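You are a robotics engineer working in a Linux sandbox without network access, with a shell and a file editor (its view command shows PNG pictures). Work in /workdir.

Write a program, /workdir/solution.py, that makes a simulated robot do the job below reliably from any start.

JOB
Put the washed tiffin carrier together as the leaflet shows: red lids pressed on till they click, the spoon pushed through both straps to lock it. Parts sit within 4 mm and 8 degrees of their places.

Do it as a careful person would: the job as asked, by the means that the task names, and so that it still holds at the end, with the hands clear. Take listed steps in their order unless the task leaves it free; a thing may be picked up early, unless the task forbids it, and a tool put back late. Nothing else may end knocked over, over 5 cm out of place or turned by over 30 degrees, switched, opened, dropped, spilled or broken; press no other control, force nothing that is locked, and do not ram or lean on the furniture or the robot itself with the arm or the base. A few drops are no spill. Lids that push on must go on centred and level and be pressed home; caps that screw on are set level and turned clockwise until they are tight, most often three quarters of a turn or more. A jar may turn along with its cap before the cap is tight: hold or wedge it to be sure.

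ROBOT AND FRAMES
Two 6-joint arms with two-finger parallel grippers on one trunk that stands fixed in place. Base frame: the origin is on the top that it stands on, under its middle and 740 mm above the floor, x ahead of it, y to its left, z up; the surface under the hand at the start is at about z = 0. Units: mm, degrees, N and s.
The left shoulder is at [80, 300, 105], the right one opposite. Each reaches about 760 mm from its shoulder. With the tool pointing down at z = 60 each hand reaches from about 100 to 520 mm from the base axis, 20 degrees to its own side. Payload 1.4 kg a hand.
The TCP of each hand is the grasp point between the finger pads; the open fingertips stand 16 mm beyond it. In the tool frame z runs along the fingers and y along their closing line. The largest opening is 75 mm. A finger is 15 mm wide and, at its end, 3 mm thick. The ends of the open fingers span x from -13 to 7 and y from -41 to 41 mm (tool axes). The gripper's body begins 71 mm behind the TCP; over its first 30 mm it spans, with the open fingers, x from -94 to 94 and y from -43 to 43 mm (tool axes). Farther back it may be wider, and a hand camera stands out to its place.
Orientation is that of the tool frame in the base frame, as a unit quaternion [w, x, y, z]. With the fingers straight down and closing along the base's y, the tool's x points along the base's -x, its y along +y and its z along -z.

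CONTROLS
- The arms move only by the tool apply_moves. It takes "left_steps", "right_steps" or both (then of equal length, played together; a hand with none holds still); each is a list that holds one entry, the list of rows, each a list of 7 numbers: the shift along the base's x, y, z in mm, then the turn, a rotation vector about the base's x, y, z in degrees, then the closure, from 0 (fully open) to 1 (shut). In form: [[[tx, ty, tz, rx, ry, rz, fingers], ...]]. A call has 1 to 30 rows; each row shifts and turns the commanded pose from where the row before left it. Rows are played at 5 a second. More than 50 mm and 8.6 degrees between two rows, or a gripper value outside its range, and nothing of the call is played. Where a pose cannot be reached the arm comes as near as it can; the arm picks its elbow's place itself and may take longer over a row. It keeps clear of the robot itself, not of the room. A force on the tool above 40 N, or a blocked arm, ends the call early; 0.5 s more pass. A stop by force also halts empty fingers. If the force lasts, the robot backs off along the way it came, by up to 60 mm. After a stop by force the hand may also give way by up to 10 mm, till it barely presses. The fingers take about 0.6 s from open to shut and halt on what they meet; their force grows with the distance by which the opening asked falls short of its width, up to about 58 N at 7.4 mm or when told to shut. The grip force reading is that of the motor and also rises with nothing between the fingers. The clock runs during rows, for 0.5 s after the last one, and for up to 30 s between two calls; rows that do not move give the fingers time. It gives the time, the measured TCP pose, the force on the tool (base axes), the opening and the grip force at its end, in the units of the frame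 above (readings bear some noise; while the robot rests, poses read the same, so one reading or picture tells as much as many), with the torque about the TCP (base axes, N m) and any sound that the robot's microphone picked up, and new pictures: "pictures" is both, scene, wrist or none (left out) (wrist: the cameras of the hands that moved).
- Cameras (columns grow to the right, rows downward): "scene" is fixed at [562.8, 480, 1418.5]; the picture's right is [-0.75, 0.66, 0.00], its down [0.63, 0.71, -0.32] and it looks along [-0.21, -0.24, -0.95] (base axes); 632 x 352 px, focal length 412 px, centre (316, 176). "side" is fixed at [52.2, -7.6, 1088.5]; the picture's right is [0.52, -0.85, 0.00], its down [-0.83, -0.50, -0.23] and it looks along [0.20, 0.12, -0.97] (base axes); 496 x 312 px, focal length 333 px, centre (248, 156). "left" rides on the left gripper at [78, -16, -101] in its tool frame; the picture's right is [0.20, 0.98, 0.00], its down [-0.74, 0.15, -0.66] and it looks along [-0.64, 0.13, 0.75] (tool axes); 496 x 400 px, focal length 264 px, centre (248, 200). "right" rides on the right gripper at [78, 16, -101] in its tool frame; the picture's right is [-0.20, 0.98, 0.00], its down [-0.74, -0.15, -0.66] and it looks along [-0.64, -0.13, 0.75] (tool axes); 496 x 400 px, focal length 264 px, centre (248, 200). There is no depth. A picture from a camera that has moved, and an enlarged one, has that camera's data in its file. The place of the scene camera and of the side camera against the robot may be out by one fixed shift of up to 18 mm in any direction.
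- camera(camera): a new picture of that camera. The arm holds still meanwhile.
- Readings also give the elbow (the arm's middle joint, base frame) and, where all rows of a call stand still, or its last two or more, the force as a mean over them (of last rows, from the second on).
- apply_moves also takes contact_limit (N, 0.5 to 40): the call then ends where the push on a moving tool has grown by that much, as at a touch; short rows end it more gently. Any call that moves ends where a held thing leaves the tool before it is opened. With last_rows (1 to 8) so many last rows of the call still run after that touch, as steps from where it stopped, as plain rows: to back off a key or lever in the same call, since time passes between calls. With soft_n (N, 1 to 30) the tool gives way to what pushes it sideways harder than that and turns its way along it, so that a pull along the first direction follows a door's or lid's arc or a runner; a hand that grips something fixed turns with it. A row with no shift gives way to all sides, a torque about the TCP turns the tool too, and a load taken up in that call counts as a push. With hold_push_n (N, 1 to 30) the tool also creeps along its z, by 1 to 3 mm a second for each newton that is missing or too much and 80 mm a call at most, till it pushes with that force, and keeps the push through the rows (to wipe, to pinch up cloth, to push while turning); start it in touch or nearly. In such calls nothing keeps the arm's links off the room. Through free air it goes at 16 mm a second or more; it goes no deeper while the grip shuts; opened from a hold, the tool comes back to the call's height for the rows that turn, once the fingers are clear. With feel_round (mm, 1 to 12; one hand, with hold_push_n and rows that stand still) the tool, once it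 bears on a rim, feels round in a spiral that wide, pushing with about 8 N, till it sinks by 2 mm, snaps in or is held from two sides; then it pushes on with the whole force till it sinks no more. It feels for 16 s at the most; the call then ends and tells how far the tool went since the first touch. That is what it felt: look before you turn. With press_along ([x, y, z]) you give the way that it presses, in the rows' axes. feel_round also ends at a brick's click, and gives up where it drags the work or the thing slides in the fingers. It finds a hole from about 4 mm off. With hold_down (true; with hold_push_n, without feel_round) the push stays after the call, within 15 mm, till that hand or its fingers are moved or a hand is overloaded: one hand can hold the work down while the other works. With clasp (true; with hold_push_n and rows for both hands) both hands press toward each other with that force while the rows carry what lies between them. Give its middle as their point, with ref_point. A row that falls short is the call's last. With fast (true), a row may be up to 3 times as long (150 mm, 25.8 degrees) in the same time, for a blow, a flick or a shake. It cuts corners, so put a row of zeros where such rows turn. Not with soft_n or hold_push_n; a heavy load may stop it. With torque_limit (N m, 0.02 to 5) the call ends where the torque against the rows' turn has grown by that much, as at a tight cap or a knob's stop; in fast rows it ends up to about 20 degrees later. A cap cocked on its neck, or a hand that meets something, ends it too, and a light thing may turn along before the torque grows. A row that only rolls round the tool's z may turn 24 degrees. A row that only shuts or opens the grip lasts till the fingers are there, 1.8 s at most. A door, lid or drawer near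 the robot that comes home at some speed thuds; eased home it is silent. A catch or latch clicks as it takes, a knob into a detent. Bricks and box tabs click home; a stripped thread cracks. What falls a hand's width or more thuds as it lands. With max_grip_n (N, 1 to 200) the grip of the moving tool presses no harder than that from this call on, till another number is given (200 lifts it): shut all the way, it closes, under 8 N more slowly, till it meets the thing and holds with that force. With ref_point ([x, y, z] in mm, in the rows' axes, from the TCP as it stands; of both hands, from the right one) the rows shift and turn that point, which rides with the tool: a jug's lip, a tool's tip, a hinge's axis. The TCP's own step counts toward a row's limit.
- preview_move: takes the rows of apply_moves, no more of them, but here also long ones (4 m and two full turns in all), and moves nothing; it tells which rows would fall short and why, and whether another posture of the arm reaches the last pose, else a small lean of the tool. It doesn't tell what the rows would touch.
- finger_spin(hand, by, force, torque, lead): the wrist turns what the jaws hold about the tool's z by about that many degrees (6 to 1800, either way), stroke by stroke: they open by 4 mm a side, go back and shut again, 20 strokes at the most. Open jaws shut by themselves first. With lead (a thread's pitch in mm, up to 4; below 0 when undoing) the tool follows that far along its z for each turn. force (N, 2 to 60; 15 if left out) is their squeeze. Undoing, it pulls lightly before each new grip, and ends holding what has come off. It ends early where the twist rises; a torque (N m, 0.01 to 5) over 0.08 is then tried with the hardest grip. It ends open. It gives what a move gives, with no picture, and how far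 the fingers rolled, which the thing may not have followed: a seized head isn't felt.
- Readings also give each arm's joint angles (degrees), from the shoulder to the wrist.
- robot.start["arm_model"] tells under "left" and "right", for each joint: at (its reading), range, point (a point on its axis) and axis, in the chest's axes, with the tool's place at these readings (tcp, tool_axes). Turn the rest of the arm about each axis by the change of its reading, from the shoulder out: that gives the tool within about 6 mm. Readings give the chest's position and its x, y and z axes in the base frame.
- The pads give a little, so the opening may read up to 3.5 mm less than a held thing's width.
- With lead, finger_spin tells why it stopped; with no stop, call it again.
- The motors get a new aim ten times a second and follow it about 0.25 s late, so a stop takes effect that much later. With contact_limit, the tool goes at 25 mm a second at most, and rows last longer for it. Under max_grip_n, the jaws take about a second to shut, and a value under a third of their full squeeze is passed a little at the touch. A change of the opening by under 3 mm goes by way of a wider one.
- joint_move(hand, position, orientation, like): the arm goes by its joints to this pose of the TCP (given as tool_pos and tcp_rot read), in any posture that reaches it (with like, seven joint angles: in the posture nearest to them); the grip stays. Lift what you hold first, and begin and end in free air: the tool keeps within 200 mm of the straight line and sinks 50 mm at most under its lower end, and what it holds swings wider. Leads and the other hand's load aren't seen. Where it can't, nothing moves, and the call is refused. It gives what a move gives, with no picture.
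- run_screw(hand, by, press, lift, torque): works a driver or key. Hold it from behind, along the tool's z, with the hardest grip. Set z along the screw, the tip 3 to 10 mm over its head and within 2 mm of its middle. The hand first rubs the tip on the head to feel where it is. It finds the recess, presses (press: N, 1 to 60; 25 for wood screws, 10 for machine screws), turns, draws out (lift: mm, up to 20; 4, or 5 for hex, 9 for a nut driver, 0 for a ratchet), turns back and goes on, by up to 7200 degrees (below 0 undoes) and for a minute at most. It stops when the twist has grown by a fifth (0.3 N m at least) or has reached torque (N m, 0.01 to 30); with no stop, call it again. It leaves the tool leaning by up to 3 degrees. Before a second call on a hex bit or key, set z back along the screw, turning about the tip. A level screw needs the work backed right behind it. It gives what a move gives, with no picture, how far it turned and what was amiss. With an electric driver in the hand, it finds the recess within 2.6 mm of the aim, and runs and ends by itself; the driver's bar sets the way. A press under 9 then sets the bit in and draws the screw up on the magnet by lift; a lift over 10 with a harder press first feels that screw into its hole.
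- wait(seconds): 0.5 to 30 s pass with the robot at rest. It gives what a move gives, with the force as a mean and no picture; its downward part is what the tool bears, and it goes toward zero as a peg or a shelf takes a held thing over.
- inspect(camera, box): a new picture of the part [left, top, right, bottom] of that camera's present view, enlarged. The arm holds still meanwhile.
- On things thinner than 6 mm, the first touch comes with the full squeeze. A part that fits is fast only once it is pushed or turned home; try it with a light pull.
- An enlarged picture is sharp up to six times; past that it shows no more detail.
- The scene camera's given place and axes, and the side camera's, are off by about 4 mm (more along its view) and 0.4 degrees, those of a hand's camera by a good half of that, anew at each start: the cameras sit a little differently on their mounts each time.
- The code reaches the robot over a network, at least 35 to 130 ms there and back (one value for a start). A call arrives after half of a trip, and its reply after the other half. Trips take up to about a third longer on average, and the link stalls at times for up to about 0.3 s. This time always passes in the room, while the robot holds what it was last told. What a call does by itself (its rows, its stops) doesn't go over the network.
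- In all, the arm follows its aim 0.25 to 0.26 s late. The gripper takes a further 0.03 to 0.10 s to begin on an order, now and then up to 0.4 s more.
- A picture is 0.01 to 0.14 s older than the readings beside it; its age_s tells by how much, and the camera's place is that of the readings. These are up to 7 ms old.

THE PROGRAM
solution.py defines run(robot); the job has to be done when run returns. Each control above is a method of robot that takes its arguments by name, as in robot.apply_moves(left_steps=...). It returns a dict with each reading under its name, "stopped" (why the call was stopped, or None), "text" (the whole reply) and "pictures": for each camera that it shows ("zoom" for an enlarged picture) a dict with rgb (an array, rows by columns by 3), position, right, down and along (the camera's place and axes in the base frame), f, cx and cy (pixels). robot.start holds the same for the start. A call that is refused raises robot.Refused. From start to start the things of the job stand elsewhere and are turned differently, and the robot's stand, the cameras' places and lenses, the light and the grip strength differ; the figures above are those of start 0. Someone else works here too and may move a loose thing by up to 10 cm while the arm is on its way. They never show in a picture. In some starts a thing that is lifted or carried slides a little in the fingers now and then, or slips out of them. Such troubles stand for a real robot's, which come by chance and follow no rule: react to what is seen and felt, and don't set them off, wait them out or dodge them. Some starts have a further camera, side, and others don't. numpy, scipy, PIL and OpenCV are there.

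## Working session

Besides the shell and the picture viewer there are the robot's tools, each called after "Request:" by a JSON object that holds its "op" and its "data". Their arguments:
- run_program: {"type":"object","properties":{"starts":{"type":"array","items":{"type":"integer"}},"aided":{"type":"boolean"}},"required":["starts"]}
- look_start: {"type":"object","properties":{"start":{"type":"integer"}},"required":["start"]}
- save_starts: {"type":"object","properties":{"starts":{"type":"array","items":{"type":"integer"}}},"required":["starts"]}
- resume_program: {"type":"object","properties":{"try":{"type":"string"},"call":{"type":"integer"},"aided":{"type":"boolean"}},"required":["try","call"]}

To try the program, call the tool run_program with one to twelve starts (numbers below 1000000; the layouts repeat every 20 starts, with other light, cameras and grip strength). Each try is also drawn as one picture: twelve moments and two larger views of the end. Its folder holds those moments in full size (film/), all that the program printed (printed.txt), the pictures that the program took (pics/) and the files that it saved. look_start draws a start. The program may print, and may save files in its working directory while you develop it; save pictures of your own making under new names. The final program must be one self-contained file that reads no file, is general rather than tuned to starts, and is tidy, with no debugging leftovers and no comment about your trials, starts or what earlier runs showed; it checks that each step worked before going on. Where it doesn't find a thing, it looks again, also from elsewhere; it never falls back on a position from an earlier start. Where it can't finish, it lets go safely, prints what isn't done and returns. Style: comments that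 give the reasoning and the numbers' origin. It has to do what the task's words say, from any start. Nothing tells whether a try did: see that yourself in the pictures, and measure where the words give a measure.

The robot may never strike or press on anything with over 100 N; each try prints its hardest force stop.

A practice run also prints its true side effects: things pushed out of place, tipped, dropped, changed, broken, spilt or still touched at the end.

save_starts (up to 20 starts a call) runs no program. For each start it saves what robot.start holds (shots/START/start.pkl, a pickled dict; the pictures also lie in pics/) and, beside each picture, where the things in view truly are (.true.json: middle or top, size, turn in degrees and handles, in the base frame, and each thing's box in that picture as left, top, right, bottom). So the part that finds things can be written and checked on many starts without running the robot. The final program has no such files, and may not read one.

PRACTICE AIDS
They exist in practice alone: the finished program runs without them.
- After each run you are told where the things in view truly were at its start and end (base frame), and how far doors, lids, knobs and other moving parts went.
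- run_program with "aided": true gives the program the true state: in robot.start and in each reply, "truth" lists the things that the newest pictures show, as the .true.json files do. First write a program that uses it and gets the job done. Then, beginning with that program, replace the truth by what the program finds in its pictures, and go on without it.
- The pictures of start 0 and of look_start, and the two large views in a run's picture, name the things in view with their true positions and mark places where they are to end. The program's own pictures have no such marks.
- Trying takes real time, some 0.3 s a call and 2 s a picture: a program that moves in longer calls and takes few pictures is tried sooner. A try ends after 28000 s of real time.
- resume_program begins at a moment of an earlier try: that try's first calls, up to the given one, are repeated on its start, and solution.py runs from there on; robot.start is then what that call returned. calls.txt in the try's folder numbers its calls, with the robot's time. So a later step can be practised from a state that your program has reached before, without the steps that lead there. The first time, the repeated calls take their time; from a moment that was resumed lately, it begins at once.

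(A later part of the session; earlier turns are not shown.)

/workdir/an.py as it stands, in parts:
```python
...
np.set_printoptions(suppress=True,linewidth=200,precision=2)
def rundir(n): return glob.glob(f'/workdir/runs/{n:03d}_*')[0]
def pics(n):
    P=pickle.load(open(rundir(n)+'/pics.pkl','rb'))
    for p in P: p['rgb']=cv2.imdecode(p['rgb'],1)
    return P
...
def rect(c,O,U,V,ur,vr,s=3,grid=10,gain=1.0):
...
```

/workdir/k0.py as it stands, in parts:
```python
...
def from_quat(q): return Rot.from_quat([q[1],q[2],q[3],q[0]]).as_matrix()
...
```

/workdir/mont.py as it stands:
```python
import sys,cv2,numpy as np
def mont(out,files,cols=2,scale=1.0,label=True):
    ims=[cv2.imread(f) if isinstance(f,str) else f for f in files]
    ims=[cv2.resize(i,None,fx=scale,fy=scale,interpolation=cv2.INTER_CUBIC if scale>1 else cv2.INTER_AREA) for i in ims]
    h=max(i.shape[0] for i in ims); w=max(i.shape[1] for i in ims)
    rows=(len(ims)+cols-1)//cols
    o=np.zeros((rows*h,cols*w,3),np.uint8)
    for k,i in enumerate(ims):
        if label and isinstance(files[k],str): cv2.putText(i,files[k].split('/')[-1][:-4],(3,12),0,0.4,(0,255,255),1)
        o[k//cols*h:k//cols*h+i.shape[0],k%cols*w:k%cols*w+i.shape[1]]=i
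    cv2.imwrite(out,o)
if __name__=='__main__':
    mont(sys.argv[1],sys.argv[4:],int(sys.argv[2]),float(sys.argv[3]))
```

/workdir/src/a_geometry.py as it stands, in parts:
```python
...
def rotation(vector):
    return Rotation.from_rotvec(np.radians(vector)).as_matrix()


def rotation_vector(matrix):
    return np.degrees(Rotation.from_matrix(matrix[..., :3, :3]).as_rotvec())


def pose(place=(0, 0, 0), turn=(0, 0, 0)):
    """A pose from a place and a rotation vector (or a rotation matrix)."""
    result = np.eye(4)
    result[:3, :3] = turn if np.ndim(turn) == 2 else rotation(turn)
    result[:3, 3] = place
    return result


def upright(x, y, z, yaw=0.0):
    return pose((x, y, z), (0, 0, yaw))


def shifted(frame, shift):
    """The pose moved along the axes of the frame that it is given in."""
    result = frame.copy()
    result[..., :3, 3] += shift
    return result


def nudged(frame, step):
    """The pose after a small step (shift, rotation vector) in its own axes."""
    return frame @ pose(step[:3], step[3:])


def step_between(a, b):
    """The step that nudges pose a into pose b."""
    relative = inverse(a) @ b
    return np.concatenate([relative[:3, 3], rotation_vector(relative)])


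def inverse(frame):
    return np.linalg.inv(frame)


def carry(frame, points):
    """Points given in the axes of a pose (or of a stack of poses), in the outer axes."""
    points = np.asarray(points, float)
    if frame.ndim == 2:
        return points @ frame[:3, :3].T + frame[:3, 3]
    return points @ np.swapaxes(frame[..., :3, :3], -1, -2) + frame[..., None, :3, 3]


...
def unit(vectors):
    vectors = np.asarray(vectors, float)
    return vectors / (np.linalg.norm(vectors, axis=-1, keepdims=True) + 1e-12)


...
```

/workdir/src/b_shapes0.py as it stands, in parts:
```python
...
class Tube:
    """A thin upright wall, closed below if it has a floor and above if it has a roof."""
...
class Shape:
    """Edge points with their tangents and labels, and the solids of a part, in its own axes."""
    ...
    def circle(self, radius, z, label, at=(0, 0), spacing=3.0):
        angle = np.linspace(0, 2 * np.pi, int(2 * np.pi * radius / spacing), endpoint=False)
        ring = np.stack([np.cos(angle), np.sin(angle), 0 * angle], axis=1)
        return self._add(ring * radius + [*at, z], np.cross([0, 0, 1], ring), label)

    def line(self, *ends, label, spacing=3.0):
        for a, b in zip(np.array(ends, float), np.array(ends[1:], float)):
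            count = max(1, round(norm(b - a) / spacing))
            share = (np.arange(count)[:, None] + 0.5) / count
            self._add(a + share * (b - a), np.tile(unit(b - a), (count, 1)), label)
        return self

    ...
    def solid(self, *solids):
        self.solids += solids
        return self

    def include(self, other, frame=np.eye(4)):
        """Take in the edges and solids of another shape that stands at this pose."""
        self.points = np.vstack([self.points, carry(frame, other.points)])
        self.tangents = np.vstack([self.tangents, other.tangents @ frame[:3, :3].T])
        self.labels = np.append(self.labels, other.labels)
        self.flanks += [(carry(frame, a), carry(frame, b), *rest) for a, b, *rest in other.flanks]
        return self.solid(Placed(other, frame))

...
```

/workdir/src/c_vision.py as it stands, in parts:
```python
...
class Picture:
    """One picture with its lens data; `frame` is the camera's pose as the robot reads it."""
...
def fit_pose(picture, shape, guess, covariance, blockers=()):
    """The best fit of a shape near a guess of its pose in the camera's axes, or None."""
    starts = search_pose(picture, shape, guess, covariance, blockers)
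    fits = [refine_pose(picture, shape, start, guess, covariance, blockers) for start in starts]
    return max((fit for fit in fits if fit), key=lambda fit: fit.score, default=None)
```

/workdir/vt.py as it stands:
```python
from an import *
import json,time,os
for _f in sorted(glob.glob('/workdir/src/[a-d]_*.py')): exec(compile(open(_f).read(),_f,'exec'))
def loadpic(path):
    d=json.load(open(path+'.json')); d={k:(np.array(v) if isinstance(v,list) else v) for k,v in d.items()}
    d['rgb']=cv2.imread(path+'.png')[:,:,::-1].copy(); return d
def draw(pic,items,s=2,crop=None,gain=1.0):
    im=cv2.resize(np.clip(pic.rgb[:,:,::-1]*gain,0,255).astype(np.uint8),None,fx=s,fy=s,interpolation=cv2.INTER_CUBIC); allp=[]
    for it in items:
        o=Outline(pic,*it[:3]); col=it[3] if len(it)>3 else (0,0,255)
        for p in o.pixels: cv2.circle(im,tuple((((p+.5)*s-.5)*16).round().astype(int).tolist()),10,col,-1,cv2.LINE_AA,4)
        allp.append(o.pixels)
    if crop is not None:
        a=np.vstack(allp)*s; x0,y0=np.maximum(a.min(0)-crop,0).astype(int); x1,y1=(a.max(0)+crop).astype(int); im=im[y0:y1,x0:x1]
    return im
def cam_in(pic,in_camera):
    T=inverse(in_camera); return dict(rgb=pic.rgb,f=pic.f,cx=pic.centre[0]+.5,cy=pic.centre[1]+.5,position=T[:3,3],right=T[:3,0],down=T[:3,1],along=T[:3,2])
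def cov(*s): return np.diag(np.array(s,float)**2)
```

```bash
cd /workdir
python3 - <<'EOF'
s=open('an.py').read()
s=s.replace("def rundir(n): return glob.glob(f'/workdir/runs/{n:03d}_*')[0]","def rundir(n): return glob.glob(f'/workdir/runs/{n:03d}_*' if isinstance(n,int) else f'/workdir/runs/{n[0]:03d}_start{n[1]}')[0]")
open('an.py','w').write(s)
EOF
cat > cal1.py <<'EOF'
from vt import *
def tin(H): return Shape().circle(60,H,'rim',spacing=5).circle(57.4,H,'rim',spacing=5).solid(Tube(58.7,0,H))
S=Shape().include(tin(48),upright(290,330,4)).include(tin(48),upright(290,490,4)).include(tin(57),upright(450,330,4))
res={}
for st in (0,1,6,13):
    out=[];res[st]=[]; prev=np.eye(4)
    for k,p in enumerate(pics((5,st))):
        pic=Picture(p); piv=pose((370,400,50)); sh=Shape().include(S,inverse(piv))
        g=inverse(pic.frame)@piv
        f=fit_pose(pic,sh,g,cov(10,10,10,3,3,3))
        if f is None: continue
        true=piv@inverse(f.in_camera)
        sd=np.sqrt(np.diag(np.linalg.inv(f.information+1e-4*np.eye(6))))
        res[st].append(dict(true=true,frame=pic.frame,read=p['read'],tag=p['tag'],sup=f.support,info=f.information,piv=piv,n=f.count))
        if st==0: print(k,p['tag'],round(f.support,2),f.count,true[:3,3]-pic.frame[:3,3],rotation_vector(true@inverse(pic.frame)),sd)
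        out.append(draw(pic,[(sh,f.in_camera,())],1))
    mont(f'tmp/cal{st}.png',out[:12],4,0.8)
pickle.dump(res,open('tmp/cal.pkl','wb'))
EOF
python3 cal1.py
```

```text
0 cal 0.92 247 [-9.76  5.69 -2.41] [ 0.73 -6.34  0.6 ] [0.35 0.15 0.28 0.11 0.13 0.13]
1 cal 0.93 241 [-9.89  7.62 -3.65] [ 1.54 -6.32  0.67] [0.23 0.16 0.26 0.15 0.17 0.12]
2 cal 0.86 189 [-14.9    6.14  -6.23] [ 0.88 -6.43  1.5 ] [0.28 0.48 0.76 0.22 0.25 0.16]
3 dith 0.86 191 [-14.49   6.71  -6.64] [ 0.73 -6.41  1.34] [0.28 0.48 0.77 0.22 0.24 0.16]
4 cal 0.82 346 [-16.57   4.07 -10.65] [ 0.34 -6.76  1.39] [0.18 0.14 0.23 0.14 0.12 0.1 ]
5 cal 0.8 380 [-11.66   3.36  -6.78] [ 1.35 -6.55  0.77] [0.16 0.16 0.2  0.15 0.12 0.07]
6 cal 0.74 264 [-15.92   5.76  -4.52] [ 0.95 -6.26  1.2 ] [0.17 0.35 0.55 0.22 0.16 0.09]
7 dith 0.76 265 [-15.84   6.16  -4.67] [ 0.92 -6.3   1.22] [0.17 0.35 0.53 0.21 0.15 0.09]
8 cal 0.75 345 [-16.68   3.7  -11.74] [ 0.4  -6.79  1.34] [0.17 0.13 0.19 0.11 0.11 0.09]
9 cal 0.74 252 [-20.3    6.14  -3.43] [-0.17 -6.79  1.67] [0.22 0.27 0.57 0.22 0.21 0.13]
10 cal 0.82 398 [-14.2   10.4   -4.15] [ 2.48 -5.39  0.87] [0.19 0.19 0.2  0.11 0.11 0.11]
11 dith 0.82 392 [-14.36  10.71  -4.03] [ 2.46 -5.45  1.06] [0.2  0.19 0.2  0.11 0.11 0.11]
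12 cal 0.91 234 [-12.61   6.67  -6.33] [ 0.94 -6.49  0.98] [0.31 0.18 0.38 0.18 0.18 0.14]
13 cal 0.83 363 [-16.12  14.39  -2.68] [ 3.14 -4.51  0.96] [0.29 0.24 0.22 0.11 0.12 0.11]
14 cal 0.8 395 [-11.53   2.36  -7.63] [ 0.49 -6.81  1.1 ] [0.18 0.17 0.22 0.15 0.16 0.07]
15 dith 0.81 393 [-11.     2.06  -7.53] [ 0.61 -6.83  1.12] [0.18 0.17 0.21 0.14 0.16 0.07]
16 cal 0.87 389 [-14.75  10.51  -3.29] [ 2.44 -5.37  1.06] [0.23 0.24 0.22 0.11 0.11 0.12]
17 cal 0.81 307 [-15.93   8.68  -2.1 ] [ 0.22 -6.19  1.56] [0.15 0.32 0.51 0.21 0.12 0.09]
18 cal 0.89 120 [-12.38   9.81  -4.62] [ 1.63 -6.49  0.43] [0.93 0.36 0.92 0.37 0.41 0.24]
19 dith 0.9 104 [-13.99  10.24  -1.56] [ 1.72 -6.3   0.61] [1.33 0.39 1.26 0.41 0.49 0.28]
20 cal 0.8 374 [-11.47   6.48  -6.96] [ 1.43 -6.32  1.04] [0.18 0.14 0.17 0.11 0.12 0.07]
21 cal 0.87 208 [-9.    7.23 -0.63] [ 1.78 -6.09  0.86] [0.17 0.14 0.32 0.16 0.2  0.08]
22 cal 0.93 289 [-9.59  7.62  5.17] [ 1.33 -6.41  1.19] [0.13 0.19 0.4  0.12 0.22 0.09]
23 dith 0.94 287 [-9.29  6.97  5.12] [ 1.47 -6.35  1.24] [0.13 0.19 0.42 0.12 0.22 0.09]
24 cal 0.87 201 [-9.22  7.39  0.23] [ 1.49 -6.24  1.16] [0.22 0.25 0.67 0.24 0.27 0.1 ]
25 cal 0.87 164 [-10.13   6.93  -2.66] [ 1.17 -6.25  0.91] [0.26 0.24 0.23 0.2  0.16 0.16]
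26 cal 0.82 294 [-15.76   5.41  -2.96] [ 0.27 -6.43  1.64] [0.21 0.17 0.34 0.18 0.12 0.11]
27 dith 0.82 294 [-14.75   4.97  -3.12] [ 0.18 -6.37  1.34] [0.2  0.16 0.33 0.18 0.13 0.11]
28 cal 0.91 248 [-12.42   3.43  -8.52] [ 0.18 -6.6   0.77] [0.25 0.14 0.36 0.19 0.16 0.12]
29 cal 0.85 264 [-14.74   7.38  -2.61] [ 1.83 -5.92  1.25] [0.37 0.4  0.63 0.21 0.13 0.12]
30 cal 0.89 160 [-9.73  8.3  -2.27] [ 1.43 -6.14  0.52] [0.32 0.23 0.23 0.15 0.12 0.17]
31 dith 0.87 154 [-9.88  8.68 -1.72] [ 1.52 -6.15  0.77] [0.31 0.24 0.22 0.17 0.13 0.18]
32 cal 0.87 279 [-12.62   7.63  -5.4 ] [ 1.61 -6.21  1.28] [0.26 0.12 0.23 0.12 0.14 0.1 ]
33 cal 0.88 270 [-9.42  6.32 -3.14] [ 1.31 -6.5   0.97] [0.2  0.19 0.25 0.15 0.13 0.1 ]
```

```bash
cd /workdir; cat >> src/a_geometry.py <<'EOF'


SIDE = {"left": 1, "right": -1}
# The arm's measures, read off robot.start["arm_model"] (mm and degrees).
SHOULDER_OFFSET, UPPER_ARM, FOREARM, WRIST_LINK = 20.0, 264.0, 252.2, 74.0
ELBOW_STRAIGHT = 13.76  # the elbow's reading when upper arm and forearm are in line
TCP_FROM_WRIST = np.array([44.1, 0.0, 166.3])  # in the tool's axes, from where joints 5 and 6 cross
JOINT_LOW = np.array([-148, -88, ELBOW_STRAIGHT + 8, -88, 2, -118.0])
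JOINT_HIGH = np.array([173, 118, 175, 88, 178, 118.0])
UP = np.array([0.0, 0.0, 1.0])


def arm_foot(side):
    """The point of joint 1's axis at the shoulder's height."""
    return np.array([60.0, 300.0 * side, 105.0])


def arm_points(side, joints):
    """Shoulder, elbow, joint 4, wrist centre and the tool's pose for joint angles (or a stack)."""
    q = np.radians(np.moveaxis(np.asarray(joints, float), -1, 0))[..., None]
    out = np.cos(q[0]) * [1, 0, 0] + np.sin(-side * q[0]) * [0, 1, 0]
    across = np.cross(UP, out)

    def pitched(angle):
        return np.sin(angle) * out + np.cos(angle) * UP

    link, swing, roll = pitched(q[1] + q[2] + q[3]), side * (q[4] - np.pi / 2), -side * q[5]
    shoulder = arm_foot(side) + SHOULDER_OFFSET * out
    elbow = shoulder + UPPER_ARM * pitched(q[1])
    knuckle = elbow + FOREARM * pitched(q[1] + q[2] - np.radians(ELBOW_STRAIGHT))
    wrist = knuckle + WRIST_LINK * link
    z = np.cos(swing) * link + np.sin(swing) * across
    unrolled = np.cross(across, link)
    x = np.cos(roll) * unrolled + np.sin(roll) * np.cross(z, unrolled)
    tool = np.zeros(z.shape[:-1] + (4, 4))
    tool[..., :3, :3] = np.stack([x, np.cross(z, x), z], axis=-1)
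    tool[..., :3, 3] = wrist + tool[..., :3, :3] @ TCP_FROM_WRIST
    tool[..., 3, 3] = 1
    return shoulder, elbow, knuckle, wrist, tool


def tool_pose(side, joints):
    return arm_points(side, joints)[4]


def joints_for(side, tool):
    """The elbow-up joint angles for a tool pose (or a stack); NaN where it is too far."""
    wrist = tool[..., :3, 3] - tool[..., :3, :3] @ TCP_FROM_WRIST - arm_foot(side)
    out = unit(wrist * [1, 1, 0])
    across = np.cross(UP, out)
    x, z = tool[..., :3, 0], tool[..., :3, 2]
    swing = np.arcsin(np.clip((z * across).sum(-1), -1, 1))
    pitch = np.arctan2((z * out).sum(-1), z[..., 2]) % (2 * np.pi)
    reach = (wrist * out).sum(-1) - SHOULDER_OFFSET - WRIST_LINK * np.sin(pitch)
    rise = wrist[..., 2] - WRIST_LINK * np.cos(pitch)
    cosine = (reach ** 2 + rise ** 2 - UPPER_ARM ** 2 - FOREARM ** 2) / (2 * UPPER_ARM * FOREARM)
    bend = np.where(np.abs(cosine) <= 1, np.arccos(np.clip(cosine, -1, 1)), np.nan)
    q2 = np.arctan2(reach, rise) - np.arctan2(FOREARM * np.sin(bend), UPPER_ARM + FOREARM * np.cos(bend))
    q3 = bend + np.radians(ELBOW_STRAIGHT)
    unrolled = np.cross(across, np.sin(pitch)[..., None] * out + np.cos(pitch)[..., None] * UP)
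    roll = np.arctan2((x * np.cross(z, unrolled)).sum(-1), (x * unrolled).sum(-1))
    heading = np.arctan2(out[..., 1], out[..., 0])
    return np.degrees(np.stack([-side * heading, q2, q3, pitch - q2 - q3, np.pi / 2 + side * swing, -side * roll], -1))


def joint_room(joints):
    """Degrees left to the nearest joint limit; below zero where a pose is out of reach."""
    return np.nan_to_num(np.minimum(joints - JOINT_LOW, JOINT_HIGH - joints).min(axis=-1), nan=-99)


def hand_turn(heading, tilt):
    """The tool's pose at the origin with a level closing line.

    `heading` is the compass direction from the camera to the fingers; a positive `tilt` points the
    fingers that way, which lowers the camera.
    """
    return pose(turn=rotation((0, 0, heading)) @ rotation((0, 180 - tilt, 0)))
EOF
cat > cal2.py <<'EOF'
from vt import *
from scipy.optimize import least_squares
res=pickle.load(open('tmp/cal.pkl','rb'))
def tool_of(r,h): return pose(r[h+'_tool_pos'],from_quat(r[h+'_tcp_rot']))
def torques(side,q):
    def E(q):
        s,e,k,w,t=arm_points(side,q)
        return 9.81e-3*(1.47*(s[2]+e[2])/2+0.98*(e[2]+k[2])/2+0.47*(k[2]*.5+w[2]*.5)+0.40*w[2]+0.7*carry(t,[-40,0,-85])[2])
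    return np.array([-(E(q+np.eye(6)[i]*.1)-E(q-np.eye(6)[i]*.1))/np.radians(.2) for i in range(6)])
for st,D in res.items():
    D=[d for d in D if d['sup']>.65]
    M=[inverse(tool_of(d['read'],'left'))@d['frame'] for d in D]
    m=np.array([step_between(M[0],x) for x in M]); M0=nudged(M[0],m.mean(0))
    if st==0: print('mount',M0,m.std(0))
    Q=[joints_for(1,d['frame']@inverse(M0)) for d in D]; TQ=np.array([torques(1,q) for q in Q])
    if st==0: print(TQ.min(0),TQ.max(0))
    for mode in ('off','off+flex','off+flex+link'):
        def resid(x,raw=False):
            R=[]
            for d,q,tq in zip(D,Q,TQ):
                dq=x[:6]+(x[12:18]*tq if 'flex' in mode else 0)
                cam=nudged(tool_pose(1,q+dq)@M0,x[6:12])
                if 'link' in mode: cam=pose(x[18:21],x[21:24])@cam
                e=step_between(inverse(d['true'])@d['piv'],inverse(cam)@d['piv'])
                C=np.linalg.inv(d['info']+1e-4*np.eye(6))+cov(.4,.4,.4,.1,.1,.1)
                R.append(e if raw else np.linalg.solve(np.linalg.cholesky(C),e))
            if raw: return np.array(R)
            return np.concatenate(R+[x[:6]/3,x[6:9]/2,x[9:12]/.3,x[12:18]/[1,.3,.3,2,2,2],x[18:21]/3,x[21:24]/.5])
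        s=least_squares(resid,np.zeros(24),loss='soft_l1'); r=resid(s.x,True)
        print(st,mode,round(s.cost),'rms',np.median(np.abs(r),0)*1.48,'off',s.x[:6],'mount',s.x[6:12],'flex',s.x[12:18],s.x[18:])
EOF
python3 cal2.py
```

```text
mount [[   0.2    -0.74   -0.64   77.59]
 [   0.98    0.15    0.13  -16.88]
 [  -0.     -0.66    0.75 -100.2 ]
 [   0.      0.      0.      1.  ]] [0.69 0.64 0.66 0.08 0.13 0.1 ]
[-0.    3.17  4.93 -0.16 -0.09 -0.  ] [-0.    9.05  5.86  0.77  0.24  0.  ]
0 off 626 rms [1.25 3.13 5.28 0.39 0.29 0.18] off [-2.44 -5.37  5.98 -6.7  -1.   -0.94] mount [ 0.24  2.5  -3.74 -0.14 -0.56 -0.37] flex [0. 0. 0. 0. 0. 0.] [0. 0. 0. 0. 0. 0.]
0 off+flex 420 rms [1.13 2.7  0.87 0.7  0.49 0.26] off [-2.39 -7.85 12.56 -7.47 -1.02 -0.89] mount [-0.54  4.47 -5.21 -0.28 -0.33 -0.17] flex [ 0.    0.42 -1.13  1.02  2.41  0.03] [0. 0. 0. 0. 0. 0.]
0 off+flex+link 85 rms [0.35 0.73 0.35 0.13 0.16 0.23] off [ 0.44 -0.12 -0.11 -5.71 -0.53  0.88] mount [-0.3  -2.06  0.03 -0.28 -0.1  -0.08] flex [0.   0.04 0.04 0.25 1.42 0.02] [-19.07   0.22  -0.35  -0.09  -0.84   0.82]
1 off 113 rms [0.43 1.16 0.57 0.15 0.14 0.13] off [ 0.38  0.27  0.23 -0.06  0.34 -1.51] mount [-0.21  0.51 -3.94 -0.45 -0.15 -0.09] flex [0. 0. 0. 0. 0. 0.] [0. 0. 0. 0. 0. 0.]
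1 off+flex 89 rms [0.21 1.15 0.39 0.15 0.08 0.14] off [ 0.35  0.53 -0.37  0.38  0.36 -1.54] mount [-0.28 -1.15 -2.25 -0.53 -0.19 -0.1 ] flex [-0.   -0.04  0.02  0.4   0.56  0.03] [0. 0. 0. 0. 0. 0.]
1 off+flex+link 68 rms [0.22 0.7  0.4  0.09 0.14 0.16] off [-0.14 -0.09  0.74  0.45  0.61 -1.69] mount [-0.54  0.11 -3.03 -0.47 -0.16 -0.07] flex [ 0.    0.04 -0.05  0.37  1.05  0.02] [ 3.48  0.35 -2.46 -0.07 -0.76 -0.4 ]
6 off 286 rms [0.7  1.42 2.3  0.3  0.19 0.19] off [-0.95 -2.76  3.55 -3.94 -1.06 -3.48] mount [-0.11  2.48 -5.02 -0.06 -0.4  -0.21] flex [0. 0. 0. 0. 0. 0.] [0. 0. 0. 0. 0. 0.]
6 off+flex 198 rms [0.44 1.38 0.46 0.51 0.34 0.23] off [-0.96 -4.01  6.15 -3.9  -1.13 -3.5 ] mount [-0.53  1.78 -4.37 -0.19 -0.26 -0.11] flex [ 0.    0.21 -0.51  0.65  2.37  0.05] [0. 0. 0. 0. 0. 0.]
6 off+flex+link 80 rms [0.29 0.73 0.23 0.14 0.17 0.23] off [ 0.36 -0.01  0.45 -2.96 -0.62 -2.84] mount [-0.69 -0.77 -2.16 -0.1  -0.16 -0.05] flex [-0.    0.04 -0.03  0.28  1.07  0.05] [-6.51 -1.64 -1.29 -0.17 -0.99  0.49]
13 off 280 rms [0.98 1.94 2.07 0.32 0.13 0.21] off [-0.54  1.35 -0.68  1.05 -1.44  1.25] mount [-1.1  -0.76  0.96 -0.09 -0.24 -0.13] flex [0. 0. 0. 0. 0. 0.] [0. 0. 0. 0. 0. 0.]
13 off+flex 178 rms [0.81 1.81 0.41 0.18 0.23 0.14] off [-0.49  2.31 -1.89  1.51 -1.17  1.33] mount [-0.77 -2.67  2.78 -0.09 -0.41 -0.23] flex [ 0.   -0.18  0.12  0.31 -1.34  0.04] [0. 0. 0. 0. 0. 0.]
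13 off+flex+link 80 rms [0.37 0.88 0.27 0.09 0.12 0.16] off [-0.41  0.23  0.86  1.64 -0.93  1.61] mount [-2.06 -0.18  1.09 -0.01 -0.11 -0.02] flex [ 0.    0.03 -0.02  0.32  0.63  0.  ] [ 9.26  5.8  -5.14 -0.08 -1.39 -0.4 ]
```

```bash
cd /workdir; cat > cal3.py <<'EOF'
exec(open('cal2.py').read().split('for st,D')[0])
for st,D in res.items():
    D=[d for d in D if d['sup']>.65]
    M=[inverse(tool_of(d['read'],'left'))@d['frame'] for d in D]
    m=np.array([step_between(M[0],x) for x in M]); M0=nudged(M[0],m.mean(0))
    Q=[joints_for(1,d['frame']@inverse(M0)) for d in D]; TQ=np.array([torques(1,q) for q in Q])
    if st==0:
        for d,q,x in list(zip(D,Q,m))[:8]: print(q,d['read']['left_joint angles'],x-m.mean(0))
    for mode in ('shift','shift+flex','alpha+flex','free+flex','shift+flex+f','free+flex+f'):
        def resid(x,raw=False):
            R=[]
            for d,q,tq in zip(D,Q,TQ):
                dq=x[:6]+(x[12:18]*tq if 'flex' in mode else 0)
                t=tool_pose(1,q+dq)
                if 'shift' in mode: t=shifted(t,x[18:21])
                if 'alpha' in mode: t0=tool_pose(1,q); t[:3,3]=t0[:3,3]+x[21]*(t[:3,3]-t0[:3,3])
                if 'free' in mode: t[:3,3]=tool_pose(1,q+dq+x[22:28])[:3,3]
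                cam=nudged(t@M0,x[6:12])
                true=d['true']
                if mode.endswith('+f'): 
                    ic=inverse(true)@d['piv']; ic[:3,3]*=1+x[28]/100; true=d['piv']@inverse(ic)
                e=step_between(inverse(true)@d['piv'],inverse(cam)@d['piv'])
                C=np.linalg.inv(d['info']+1e-4*np.eye(6))+cov(.4,.4,.4,.1,.1,.1)
                R.append(e if raw else np.linalg.solve(np.linalg.cholesky(C),e))
            if raw: return np.array(R)
            return np.concatenate(R+[x[:6]/3,x[6:9]/2,x[9:12]/.3,x[12:18]/[1,.3,.3,2,2,2],x[18:21]/20,x[21:]/5])
        s=least_squares(resid,np.zeros(29),loss='soft_l1'); r=resid(s.x,True)
        print(st,mode,round(s.cost),'rms',np.median(np.abs(r),0)*1.48,'off',s.x[:6],'mount',s.x[6:12],'flex',s.x[13:17],s.x[18:][np.abs(s.x[18:])>1e-4])
EOF
python3 cal3.py
```

```text
[-19.41 -18.4  119.67  47.54  81.4  -14.75] [-19.6, -18.4, 0.0, 119.7, 47.7, 81.3, -14.8] [-0.04  0.07  0.46 -0.06 -0.14  0.03]
[-25.74  -8.24 103.77  69.88  95.62  22.3 ] [-25.9, -8.1, 0.0, 103.7, 69.8, 95.5, 22.0] [-0.57 -0.86 -0.75 -0.06  0.11 -0.07]
[-19.06  14.31  82.17  73.75  77.91 -52.13] [-19.1, 14.1, 0.0, 82.5, 73.6, 77.9, -52.0] [ 0.62  0.3   0.96  0.01 -0.15  0.13]
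[-18.81  14.49  82.1   74.19  77.76 -52.68] [-18.9, 14.3, 0.0, 82.4, 74.0, 77.7, -52.8] [ 0.24  0.55  0.28 -0.01 -0.04 -0.04]
[-12.98  11.1   87.79  83.18  91.85 -42.48] [-13.1, 10.9, 0.0, 88.1, 83.0, 91.8, -42.6] [-0.17  0.91  0.05  0.06  0.09  0.06]
[-17.35  -1.57 102.41  76.27  92.05  29.64] [-17.5, -1.6, 0.0, 102.5, 76.2, 92.0, 29.1] [-1.48 -0.65 -0.71 -0.01  0.25 -0.27]
[-19.31  21.09  76.75  80.5   86.21 -70.62] [-19.4, 20.8, 0.0, 77.2, 80.3, 86.2, -70.6] [ 0.85  0.97  0.6   0.15 -0.13  0.06]
[-19.42  20.84  77.31  80.43  85.81 -71.14] [-19.5, 20.6, 0.0, 77.6, 80.3, 85.8, -71.2] [ 0.65  0.69  0.45  0.12 -0.12 -0.08]
0 shift 93 rms [0.42 0.71 0.46 0.15 0.18 0.15] off [-0.38 -0.46 -0.13 -5.65 -0.8   0.98] mount [-0.16  0.01 -2.05 -0.25 -0.13 -0.11] flex [ 0.  0. -0. -0.] [-25.51   1.92  -2.67]
0 shift+flex 91 rms [0.45 0.84 0.41 0.14 0.14 0.15] off [-0.35 -0.48 -0.7  -5.47 -0.83  1.01] mount [-0.19 -1.17 -0.97 -0.31 -0.12 -0.1 ] flex [0.01 0.07 0.09 0.88] [-25.86   2.18  -1.94]
0 alpha+flex 403 rms [0.96 3.08 1.47 0.88 0.51 0.26] off [-1.93 -8.1   6.89 -6.25 -1.   -0.47] mount [-0.55  0.63 -1.72 -0.45 -0.28 -0.15] flex [ 0.45 -0.23  0.61  4.36] [1.38]
0 free+flex 337 rms [1.18 3.2  1.26 0.36 0.41 0.18] off [ 0.37 -1.8   1.13 -1.83 -0.98  1.66] mount [-0.42  5.42 -4.95 -0.24  0.19  0.16] flex [ 0.28 -1.04  0.55  3.07] [-2.45 -3.46  9.08 -3.53  0.81 -0.15]
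0 shift+flex+f 90 rms [0.45 0.84 0.4  0.15 0.14 0.14] off [-0.34 -0.35 -0.82 -5.51 -0.83  1.02] mount [-0.1  -1.25 -1.24 -0.31 -0.12 -0.1 ] flex [0.   0.09 0.07 0.85] [-26.36   2.02  -1.47   0.22]
0 free+flex+f 266 rms [0.81 2.16 0.76 0.37 0.38 0.21] off [-0.24 -1.35  1.34 -1.57 -1.04  1.06] mount [ 0.39  4.29  1.1  -0.27  0.14  0.1 ] flex [ 0.22 -1.15  0.89  2.54] [-1.71 -2.82  9.06 -3.53  0.88  2.32 -3.45]
1 shift 79 rms [0.28 0.75 0.4  0.17 0.14 0.13] off [ 0.25 -0.41  0.02  0.82  0.35 -1.64] mount [-0.44  2.11 -4.98 -0.44 -0.18 -0.09] flex [-0. -0.  0.  0.] [ 3.54  0.75 -5.84]
1 shift+flex 78 rms [0.24 0.8  0.38 0.16 0.12 0.14] off [ 0.26 -0.48  0.14  0.71  0.34 -1.63] mount [-0.43  1.04 -4.05 -0.48 -0.18 -0.09] flex [ 0.01 -0.    0.19  0.47] [ 3.45  0.81 -4.13]
1 alpha+flex 87 rms [0.23 1.1  0.32 0.12 0.09 0.13] off [ 0.27  0.55 -0.17  0.4   0.34 -1.55] mount [-1.04 -1.23 -2.31 -0.49 -0.23 -0.06] flex [-0.04 -0.03  0.33  0.3 ] [1.69]
1 free+flex 87 rms [0.24 0.97 0.39 0.12 0.09 0.14] off [ 0.49  0.21 -0.06  0.2   0.32 -1.45] mount [ 0.2  -1.25 -2.03 -0.52 -0.12 -0.09] flex [-0.03  0.04  0.39  0.48] [ 0.05  0.25 -0.49  0.23  0.42  0.91]
1 shift+flex+f 77 rms [0.28 0.78 0.38 0.16 0.11 0.14] off [ 0.26 -0.36 -0.03  0.71  0.34 -1.63] mount [-0.36  0.98 -4.3  -0.48 -0.18 -0.1 ] flex [0.   0.01 0.17 0.44] [ 3.03  0.66 -3.88  0.19]
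1 free+flex+f 81 rms [0.37 0.87 0.4  0.12 0.08 0.14] off [ 0.57  0.1  -0.15  0.13  0.31 -1.38] mount [ 0.27 -1.   -3.42 -0.52 -0.1  -0.08] flex [-0.02  0.08  0.31  0.59] [-0.03  0.17 -0.54  0.25  0.42  0.77  0.73]
6 shift 99 rms [0.44 0.85 0.39 0.15 0.17 0.2 ] off [-0.14 -0.39 -0.17 -2.69 -1.   -2.72] mount [-0.45  0.85 -3.85 -0.11 -0.21 -0.09] flex [ 0. -0. -0.  0.] [-11.93   0.16  -4.2 ]
6 shift+flex 98 rms [0.43 0.87 0.37 0.19 0.17 0.2 ] off [-0.12 -0.39 -0.38 -2.64 -1.02 -2.7 ] mount [-0.47  0.25 -3.31 -0.14 -0.2  -0.09] flex [0.   0.03 0.07 0.48] [-12.14   0.34  -3.65]
6 alpha+flex 214 rms [0.37 1.32 1.33 0.22 0.21 0.2 ] off [  0.2   -3.69 -12.96  -1.26  -1.12  -2.49] mount [ 2.2   3.79 -5.53 -0.12 -0.03 -0.04] flex [ 0.08  2.79 -2.29  0.13] [-0.48]
6 free+flex 158 rms [0.48 1.55 0.43 0.22 0.3  0.21] off [ 0.51 -1.22  0.7  -1.21 -1.21 -2.14] mount [-0.32  2.3  -4.07 -0.16  0.08  0.12] flex [ 0.17 -0.48  0.51  2.85] [-1.22 -1.81  4.47 -1.78  0.74  0.59]
6 shift+flex+f 97 rms [0.37 0.93 0.34 0.19 0.16 0.2 ] off [-0.1  -0.16 -0.66 -2.67 -1.01 -2.69] mount [-0.33  0.1  -3.81 -0.14 -0.2  -0.1 ] flex [-0.01  0.05  0.04  0.43] [-13.04   0.03  -3.     0.38]
6 free+flex+f 140 rms [0.44 1.23 0.56 0.25 0.25 0.21] off [ 0.34 -0.82  0.98 -0.95 -1.19 -2.3 ] mount [-0.09  1.98 -1.54 -0.18  0.04  0.07] flex [ 0.12 -0.61  0.7   2.45] [-1.05 -1.44  4.59 -1.81  0.65  1.27 -1.49]
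13 shift 109 rms [0.46 1.08 0.35 0.22 0.09 0.15] off [ 0.04 -0.75  0.28  2.12 -1.43  1.76] mount [-1.99  1.53 -0.83 -0.06 -0.12 -0.03] flex [ 0.  0. -0.  0.] [ 8.2   7.36 -8.08]
13 shift+flex 107 rms [0.51 0.94 0.38 0.21 0.08 0.14] off [ 0.03 -0.56 -0.1   2.06 -1.4   1.76] mount [-1.96  1.19 -0.47 -0.04 -0.13 -0.04] flex [-0.01  0.05  0.05 -0.4 ] [ 7.5   7.07 -7.4 ]
13 alpha+flex 177 rms [0.85 1.8  0.45 0.18 0.23 0.14] off [-0.49  2.31 -2.16  1.55 -1.17  1.34] mount [-0.86 -2.86  2.89 -0.09 -0.41 -0.22] flex [-0.18  0.17  0.3  -1.34] [0.93]
13 free+flex 154 rms [0.81 1.34 0.58 0.16 0.13 0.16] off [ 0.31  0.52 -0.68  0.5  -1.4   1.98] mount [ 0.18 -3.55  4.02 -0.11 -0.06 -0.07] flex [-0.1   0.35  0.23 -0.89] [-0.23  1.07 -2.47  1.02  1.57  2.57]
13 shift+flex+f 107 rms [0.51 0.96 0.38 0.21 0.08 0.14] off [ 0.04 -0.52 -0.16  2.06 -1.4   1.76] mount [-1.92  1.15 -0.57 -0.04 -0.13 -0.04] flex [-0.01  0.06  0.05 -0.41] [ 7.34  7.   -7.26  0.08]
13 free+flex+f 126 rms [0.73 1.03 0.55 0.17 0.1  0.15] off [ 0.44  0.18 -1.01  0.27 -1.41  2.09] mount [ 0.34 -3.04  0.71 -0.09 -0.03 -0.06] flex [-0.06  0.48 -0.01 -0.82] [-0.43  0.83 -2.62  1.1   1.36  1.94  1.81]
```

```bash
cd /workdir; python3 - <<'EOF'
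exec(open('cal2.py').read().split('for st,D')[0])
L=log((5,0))
for l in L[2:5]: print(l[1],l[3]['text'][:300].replace('\n',' | '))
for st in (0,1):
  D=res[st]
  M=[inverse(tool_of(d['read'],'left'))@d['frame'] for d in D]
  for d,m in list(zip(D,M))[:14]:
    q=np.array(d['read']['left_joint angles'])[[0,1,3,4,5,6]]
    print(d['tag'],q,step_between(tool_pose(1,q),tool_of(d['read'],'left')),m[:3,3],rotation_vector(m@inverse(M[0])))
EOF
```

```text
apply_moves time_s: 5.7 | left_tool_pos: [324.8, 379.1, 138.9] | left_tcp_rot: [0.277, -0.02, 0.961, 0.01] | left_contact_force: [2.8, 1.3, 2.3] | left_wrist_torque: [0.08, 0.09, -0.03] | left_grip_width: 74.9 | left_gripper_force: 0.1 | left_joint angles: [-19.6, -18.4, 0.0, 119.7, 47.7, 81.3, -14.8] | left_elbow: [0.2, 278.9
camera taken
apply_moves time_s: 8.9 | left_tool_pos: [288.3, 410.6, 158.9] | left_tcp_rot: [0.125, -0.408, 0.903, 0.052] | left_contact_force: [-2.8, -1.4, -3.6] | left_wrist_torque: [0.01, -0.07, -0.07] | left_grip_width: 74.9 | left_gripper_force: 0.2 | left_joint angles: [-25.9, -8.1, 0.0, 103.7, 69.8, 95.5, 22.0] | left_elbow: [43.9, 
cal [-19.6 -18.4 119.7  47.7  81.3 -14.8] [-0.45 -0.2  -0.11 -0.11 -0.09  0.03] [ 77.24 -16.85 -99.9 ] [ 0. -0.  0.]
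cal [-25.9  -8.1 103.7  69.8  95.5  22. ] [-0.22  0.24 -0.33 -0.03  0.02 -0.02] [  78.6   -17.67 -100.2 ] [-0.12  0.03 -0.24]
cal [-19.1  14.1  82.5  73.6  77.9 -52. ] [ 0.1   0.11 -0.62 -0.    0.02 -0.03] [ 76.88 -16.11 -99.68] [-0.04  0.08  0.09]
dith [-18.9  14.3  82.4  74.   77.7 -52.8] [-0.03 -0.18  0.06 -0.01  0.11 -0.04] [  77.05  -16.53 -100.35] [-0.01  0.05 -0.11]
cal [-13.1  10.9  88.1  83.   91.8 -42.6] [-0.18 -0.14  0.06  0.09  0.    0.02] [  76.86  -16.9  -100.76] [-0.16  0.16 -0.12]
cal [-17.5  -1.6 102.5  76.2  92.   29.1] [-0.57  0.25 -0.17 -0.02 -0.02 -0.02] [  78.23  -18.52 -100.31] [-0.09  0.06 -0.48]
cal [-19.4  20.8  77.2  80.3  86.2 -70.6] [-0.13  0.13 -0.2  -0.05 -0.11 -0.02] [  76.67  -15.83 -100.39] [0.01 0.21 0.02]
dith [-19.5  20.6  77.6  80.3  85.8 -71.2] [-0.14  0.01  0.17 -0.08 -0.05 -0.01] [  76.93  -16.09 -100.31] [ 0.09  0.17 -0.09]
cal [-13.1  15.   88.   82.3  94.2 -38.7] [-0.17 -0.33 -0.11  0.07 -0.08  0.03] [  76.8   -16.91 -100.62] [-0.14  0.19 -0.26]
cal [-10.4  27.8  70.3  82.9  96.6 -83.4] [-0.27 -0.1  -0.07 -0.    0.01 -0.01] [  76.83  -15.55 -100.59] [0.   0.1  0.02]
cal [-36.5  -6.5 104.7  72.1  72.  -61.5] [ 0.33  0.44  0.04  0.08  0.02 -0.12] [ 76.62 -17.18 -99.89] [-0.16  0.05 -0.12]
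dith [-36.8  -6.4 104.6  71.8  71.5 -61.2] [-0.19 -0.3   0.01  0.07 -0.1  -0.06] [  76.98  -16.69 -100.03] [-0.1   0.21 -0.09]
cal [-20.8  -0.7  94.   69.7  81.3 -25.2] [-0.42 -0.02 -0.05 -0.05 -0.    0.  ] [  77.36  -17.26 -100.  ] [-0.14  0.14 -0.16]
cal [-49.3  -0.2  99.3  74.1  61.3 -77.2] [ 0.12  0.25 -0.18 -0.02 -0.02 -0.04] [  77.13  -16.39 -100.01] [-0.04  0.11  0.1 ]
cal [-19.5 -18.1 119.2  48.1  81.5 -14.9] [-0.19  0.17 -0.07  0.01 -0.11 -0.01] [  79.09  -17.46 -101.01] [-0. -0.  0.]
cal [-25.8  -8.1 103.6  70.   95.6  22.4] [-0.12 -0.1  -0.05 -0.    0.07  0.03] [  79.68  -16.34 -100.85] [ 0.08  0.06 -0.12]
cal [-19.1  14.   82.7  73.8  78.4 -52.1] [-0.56  0.33 -0.33 -0.11 -0.01  0.07] [  78.52  -17.28 -100.25] [ 0.09 -0.01  0.11]
dith [-19.2  14.4  82.2  74.2  77.9 -52.9] [-0.23  0.19 -0.41 -0.03 -0.08 -0.03] [  78.33  -17.39 -100.27] [-0.06  0.09  0.02]
cal [-13.   10.7  88.3  83.1  91.7 -42.6] [-0.35 -0.12  0.13  0.06 -0.03 -0.08] [  78.66  -17.47 -100.58] [-0.06  0.09  0.06]
cal [-17.7  -1.6 102.5  76.2  91.8  29.4] [-0.31 -0.35 -0.14  0.02 -0.02  0.07] [  79.56  -16.28 -100.58] [ 0.19  0.05 -0.18]
cal [-19.5  20.8  77.3  80.3  86.6 -70.5] [-0.22 -0.24 -0.11 -0.02 -0.01  0.03] [  77.99  -16.92 -100.33] [0.05 0.12 0.14]
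dith [-19.4  20.7  77.5  80.3  86.  -71.2] [-0.06  0.14 -0.2   0.08 -0.04 -0.01] [  77.79  -17.61 -100.54] [-0.1   0.15  0.03]
cal [-13.4  15.1  87.9  82.5  93.7 -38.9] [-0.03  0.09  0.05 -0.14  0.    0.02] [  78.38  -17.76 -100.32] [ 0.09  0.15 -0.13]
cal [-10.5  28.   70.1  82.4  96.6 -83.7] [-0.09  0.27 -0.15 -0.01 -0.01 -0.02] [  77.47  -17.23 -100.53] [-0.1   0.17  0.14]
cal [-36.7  -6.4 104.5  72.5  72.1 -61.9] [-0.09 -0.05  0.36  0.12 -0.11 -0.04] [  78.35  -17.7  -100.84] [-0.06  0.1   0.03]
dith [-36.9  -6.5 104.4  72.   71.5 -61.2] [ 0.24  0.06  0.59  0.08  0.07 -0.1 ] [  78.65  -17.61 -100.75] [-0.05  0.05  0.01]
cal [-20.8  -0.6  93.7  69.8  81.3 -25.5] [-0.4   0.08 -0.35 -0.09 -0.02 -0.07] [  79.06  -17.16 -100.74] [ 0.06 -0.01 -0.04]
cal [-49.5   0.   99.   74.6  61.5 -77.5] [ 0.17 -0.03 -0.01 -0.04  0.02 -0.05] [  78.63  -17.3  -100.38] [ 0.09 -0.    0.14]
```

```bash
cd /workdir
python3 - <<'EOF'
from vt import *
P='runs/003_start10/pics/'
out=[]
for n,T,H,zs in (('011_zoom',upright(290,330,4,-50),48,(-4,-43)),('014_zoom',upright(290,330,4,-50),48,(-4,-43)),('021_zoom',upright(450,330,4,-50),57,(-4,-24))):
    pic=Picture(loadpic(P+n)); sh=Shape().circle(60,0,'rim').circle(57.5,0,'rim')
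    g=inverse(pic.frame)@T@pose((0,0,H))
    f=fit_pose(pic,sh,g,cov(8,8,8,3,3,.01)); print(inverse(f.in_camera)[:3,3])
    for z in zs: out.append(rect(cam_in(pic,f.in_camera),[0,0,z],[1,0,0],[0,-1,0],(-80,80),(-62,62),4.4))
mont('tmp/a.png',out,2)
EOF
```

```text
[-10.77 -40.58 161.87]
[-52.87 -96.78 181.47]
[-161.21    2.67  171.45]
```

View /workdir/tmp/a.png

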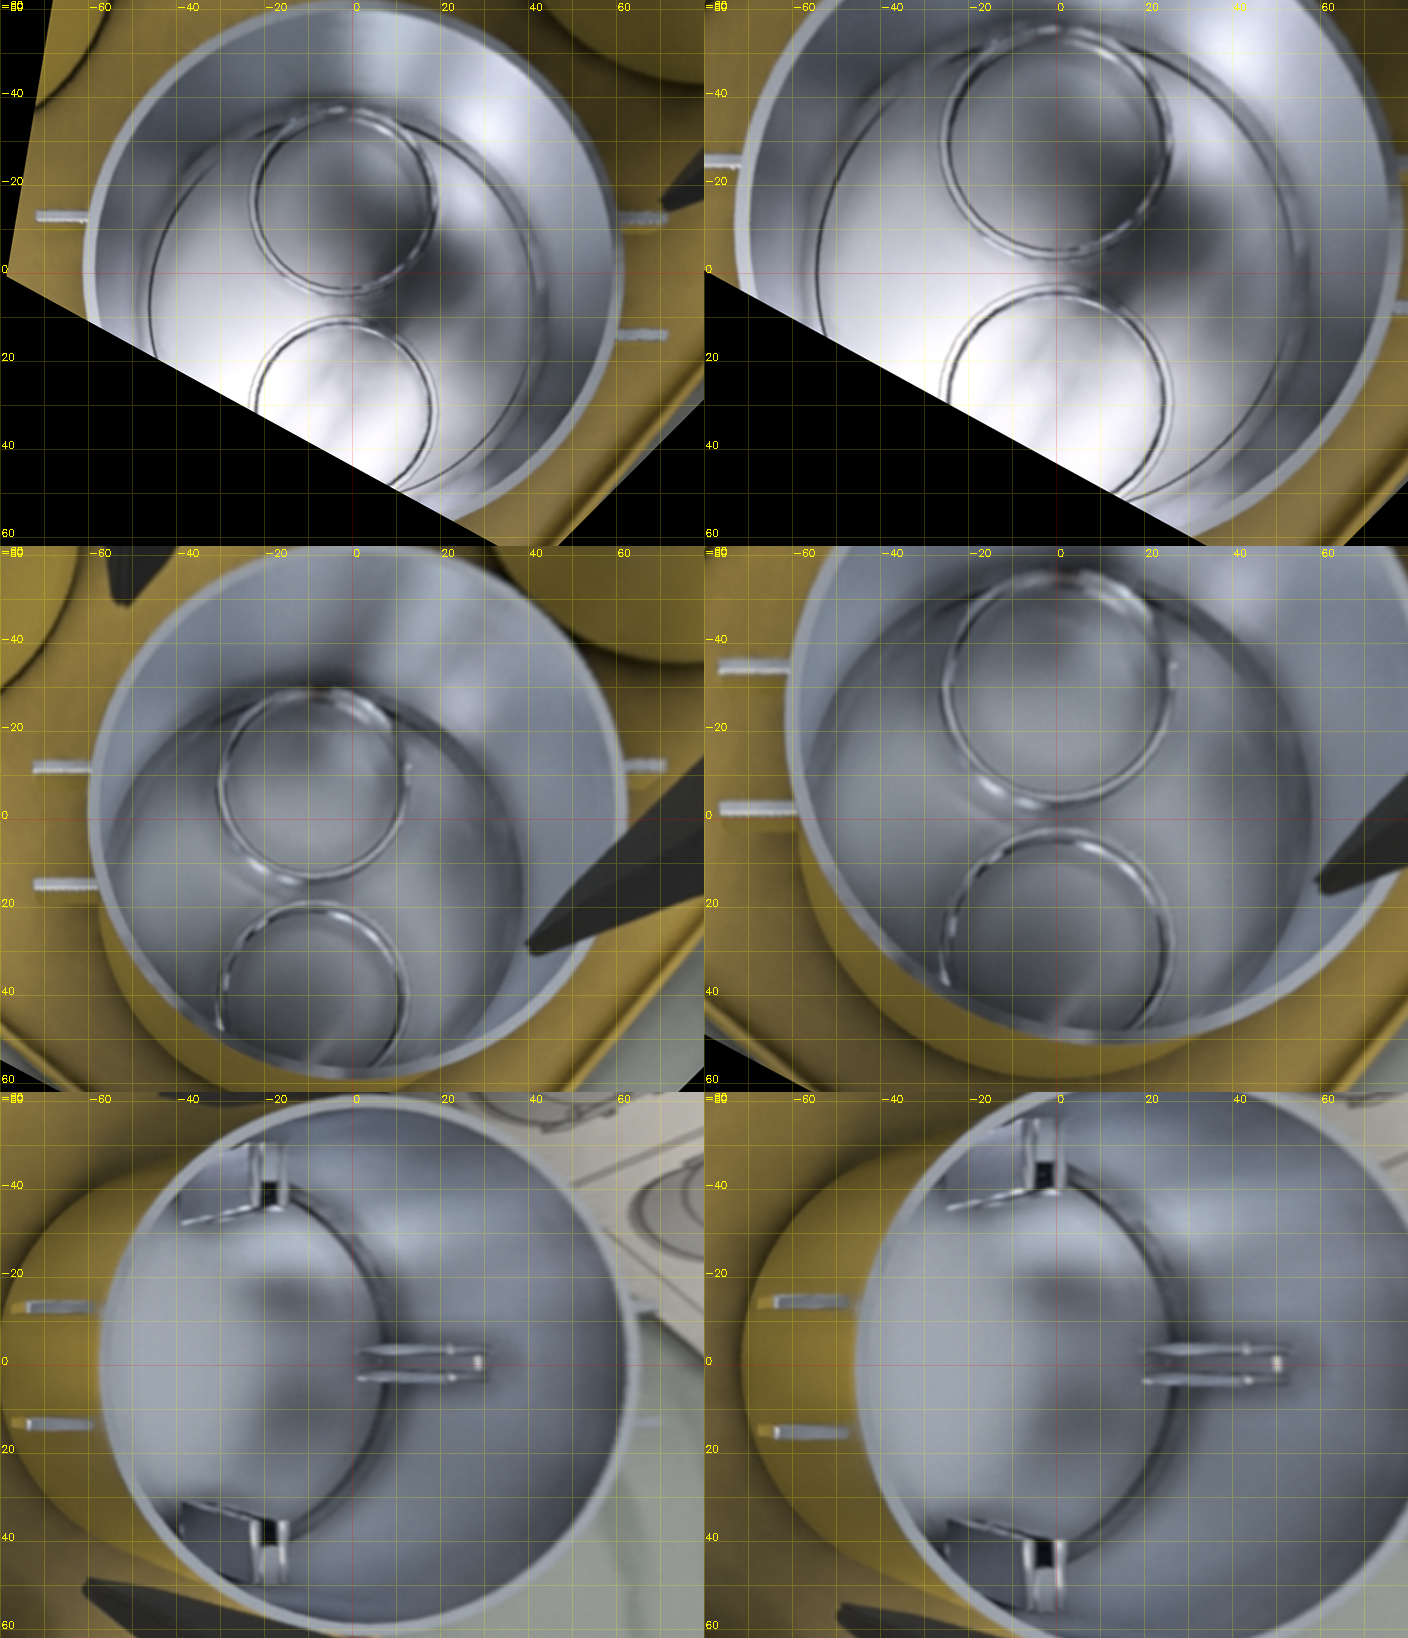

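```bash
cd /workdir
python3 - <<'EOF'
from an import *
for s in range(20):
    d=pickle.load(open(f'shots/{s}/start.pkl','rb')); o=[]
    for c in ('left','right'):
        g=cv2.cvtColor(d['pictures'][c]['rgb'],cv2.COLOR_RGB2GRAY).astype(np.float32)
        m=lambda g:np.hypot(cv2.Sobel(g,-1,1,0),cv2.Sobel(g,-1,0,1))
        a,b=m(g),m(cv2.GaussianBlur(g,(0,0),2)); k=a>np.percentile(a,99.5)
        o+= [round(float(np.median(a[k]/b[k])),2),round(float(np.median(a)),1),d['pictures'][c]['f']]
    print(s,o,end=' | ')
EOF
```

```text
0 [3.37, 12.1, 264.3, 2.74, 13.9, 264.3] | 1 [3.18, 17.2, 264.3, 2.2, 15.8, 264.3] | 2 [4.26, 10.0, 264.3, 2.32, 11.4, 264.3] | 3 [2.28, 14.4, 264.3, 2.9, 7.2, 264.3] | 4 [3.2, 12.8, 264.3, 2.32, 10.8, 264.3] | 5 [4.37, 11.7, 264.3, 1.99, 15.2, 264.3] | 6 [3.17, 11.7, 264.3, 3.14, 10.8, 264.3] | 7 [2.7, 8.9, 264.3, 2.84, 12.6, 264.3] | 8 [2.54, 10.8, 264.3, 3.22, 8.9, 264.3] | 9 [2.19, 16.1, 264.3, 3.12, 8.6, 264.3] | 10 [2.03, 9.9, 264.3, 3.03, 8.2, 264.3] | 11 [2.06, 8.2, 264.3, 3.33, 6.3, 264.3] | 12 [2.36, 8.9, 264.3, 2.82, 15.8, 264.3] | 13 [4.95, 8.2, 264.3, 3.24, 15.6, 264.3] | 14 [3.9, 15.8, 264.3, 2.84, 12.6, 264.3] | 15 [2.73, 13.0, 264.3, 2.62, 15.0, 264.3] | 16 [3.05, 11.4, 264.3, 3.08, 15.8, 264.3] | 17 [2.96, 14.1, 264.3, 2.44, 8.9, 264.3] | 18 [2.57, 9.5, 264.3, 2.66, 7.2, 264.3] | 19 [3.13, 17.5, 264.3, 2.96, 11.0, 264.3] | 
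```

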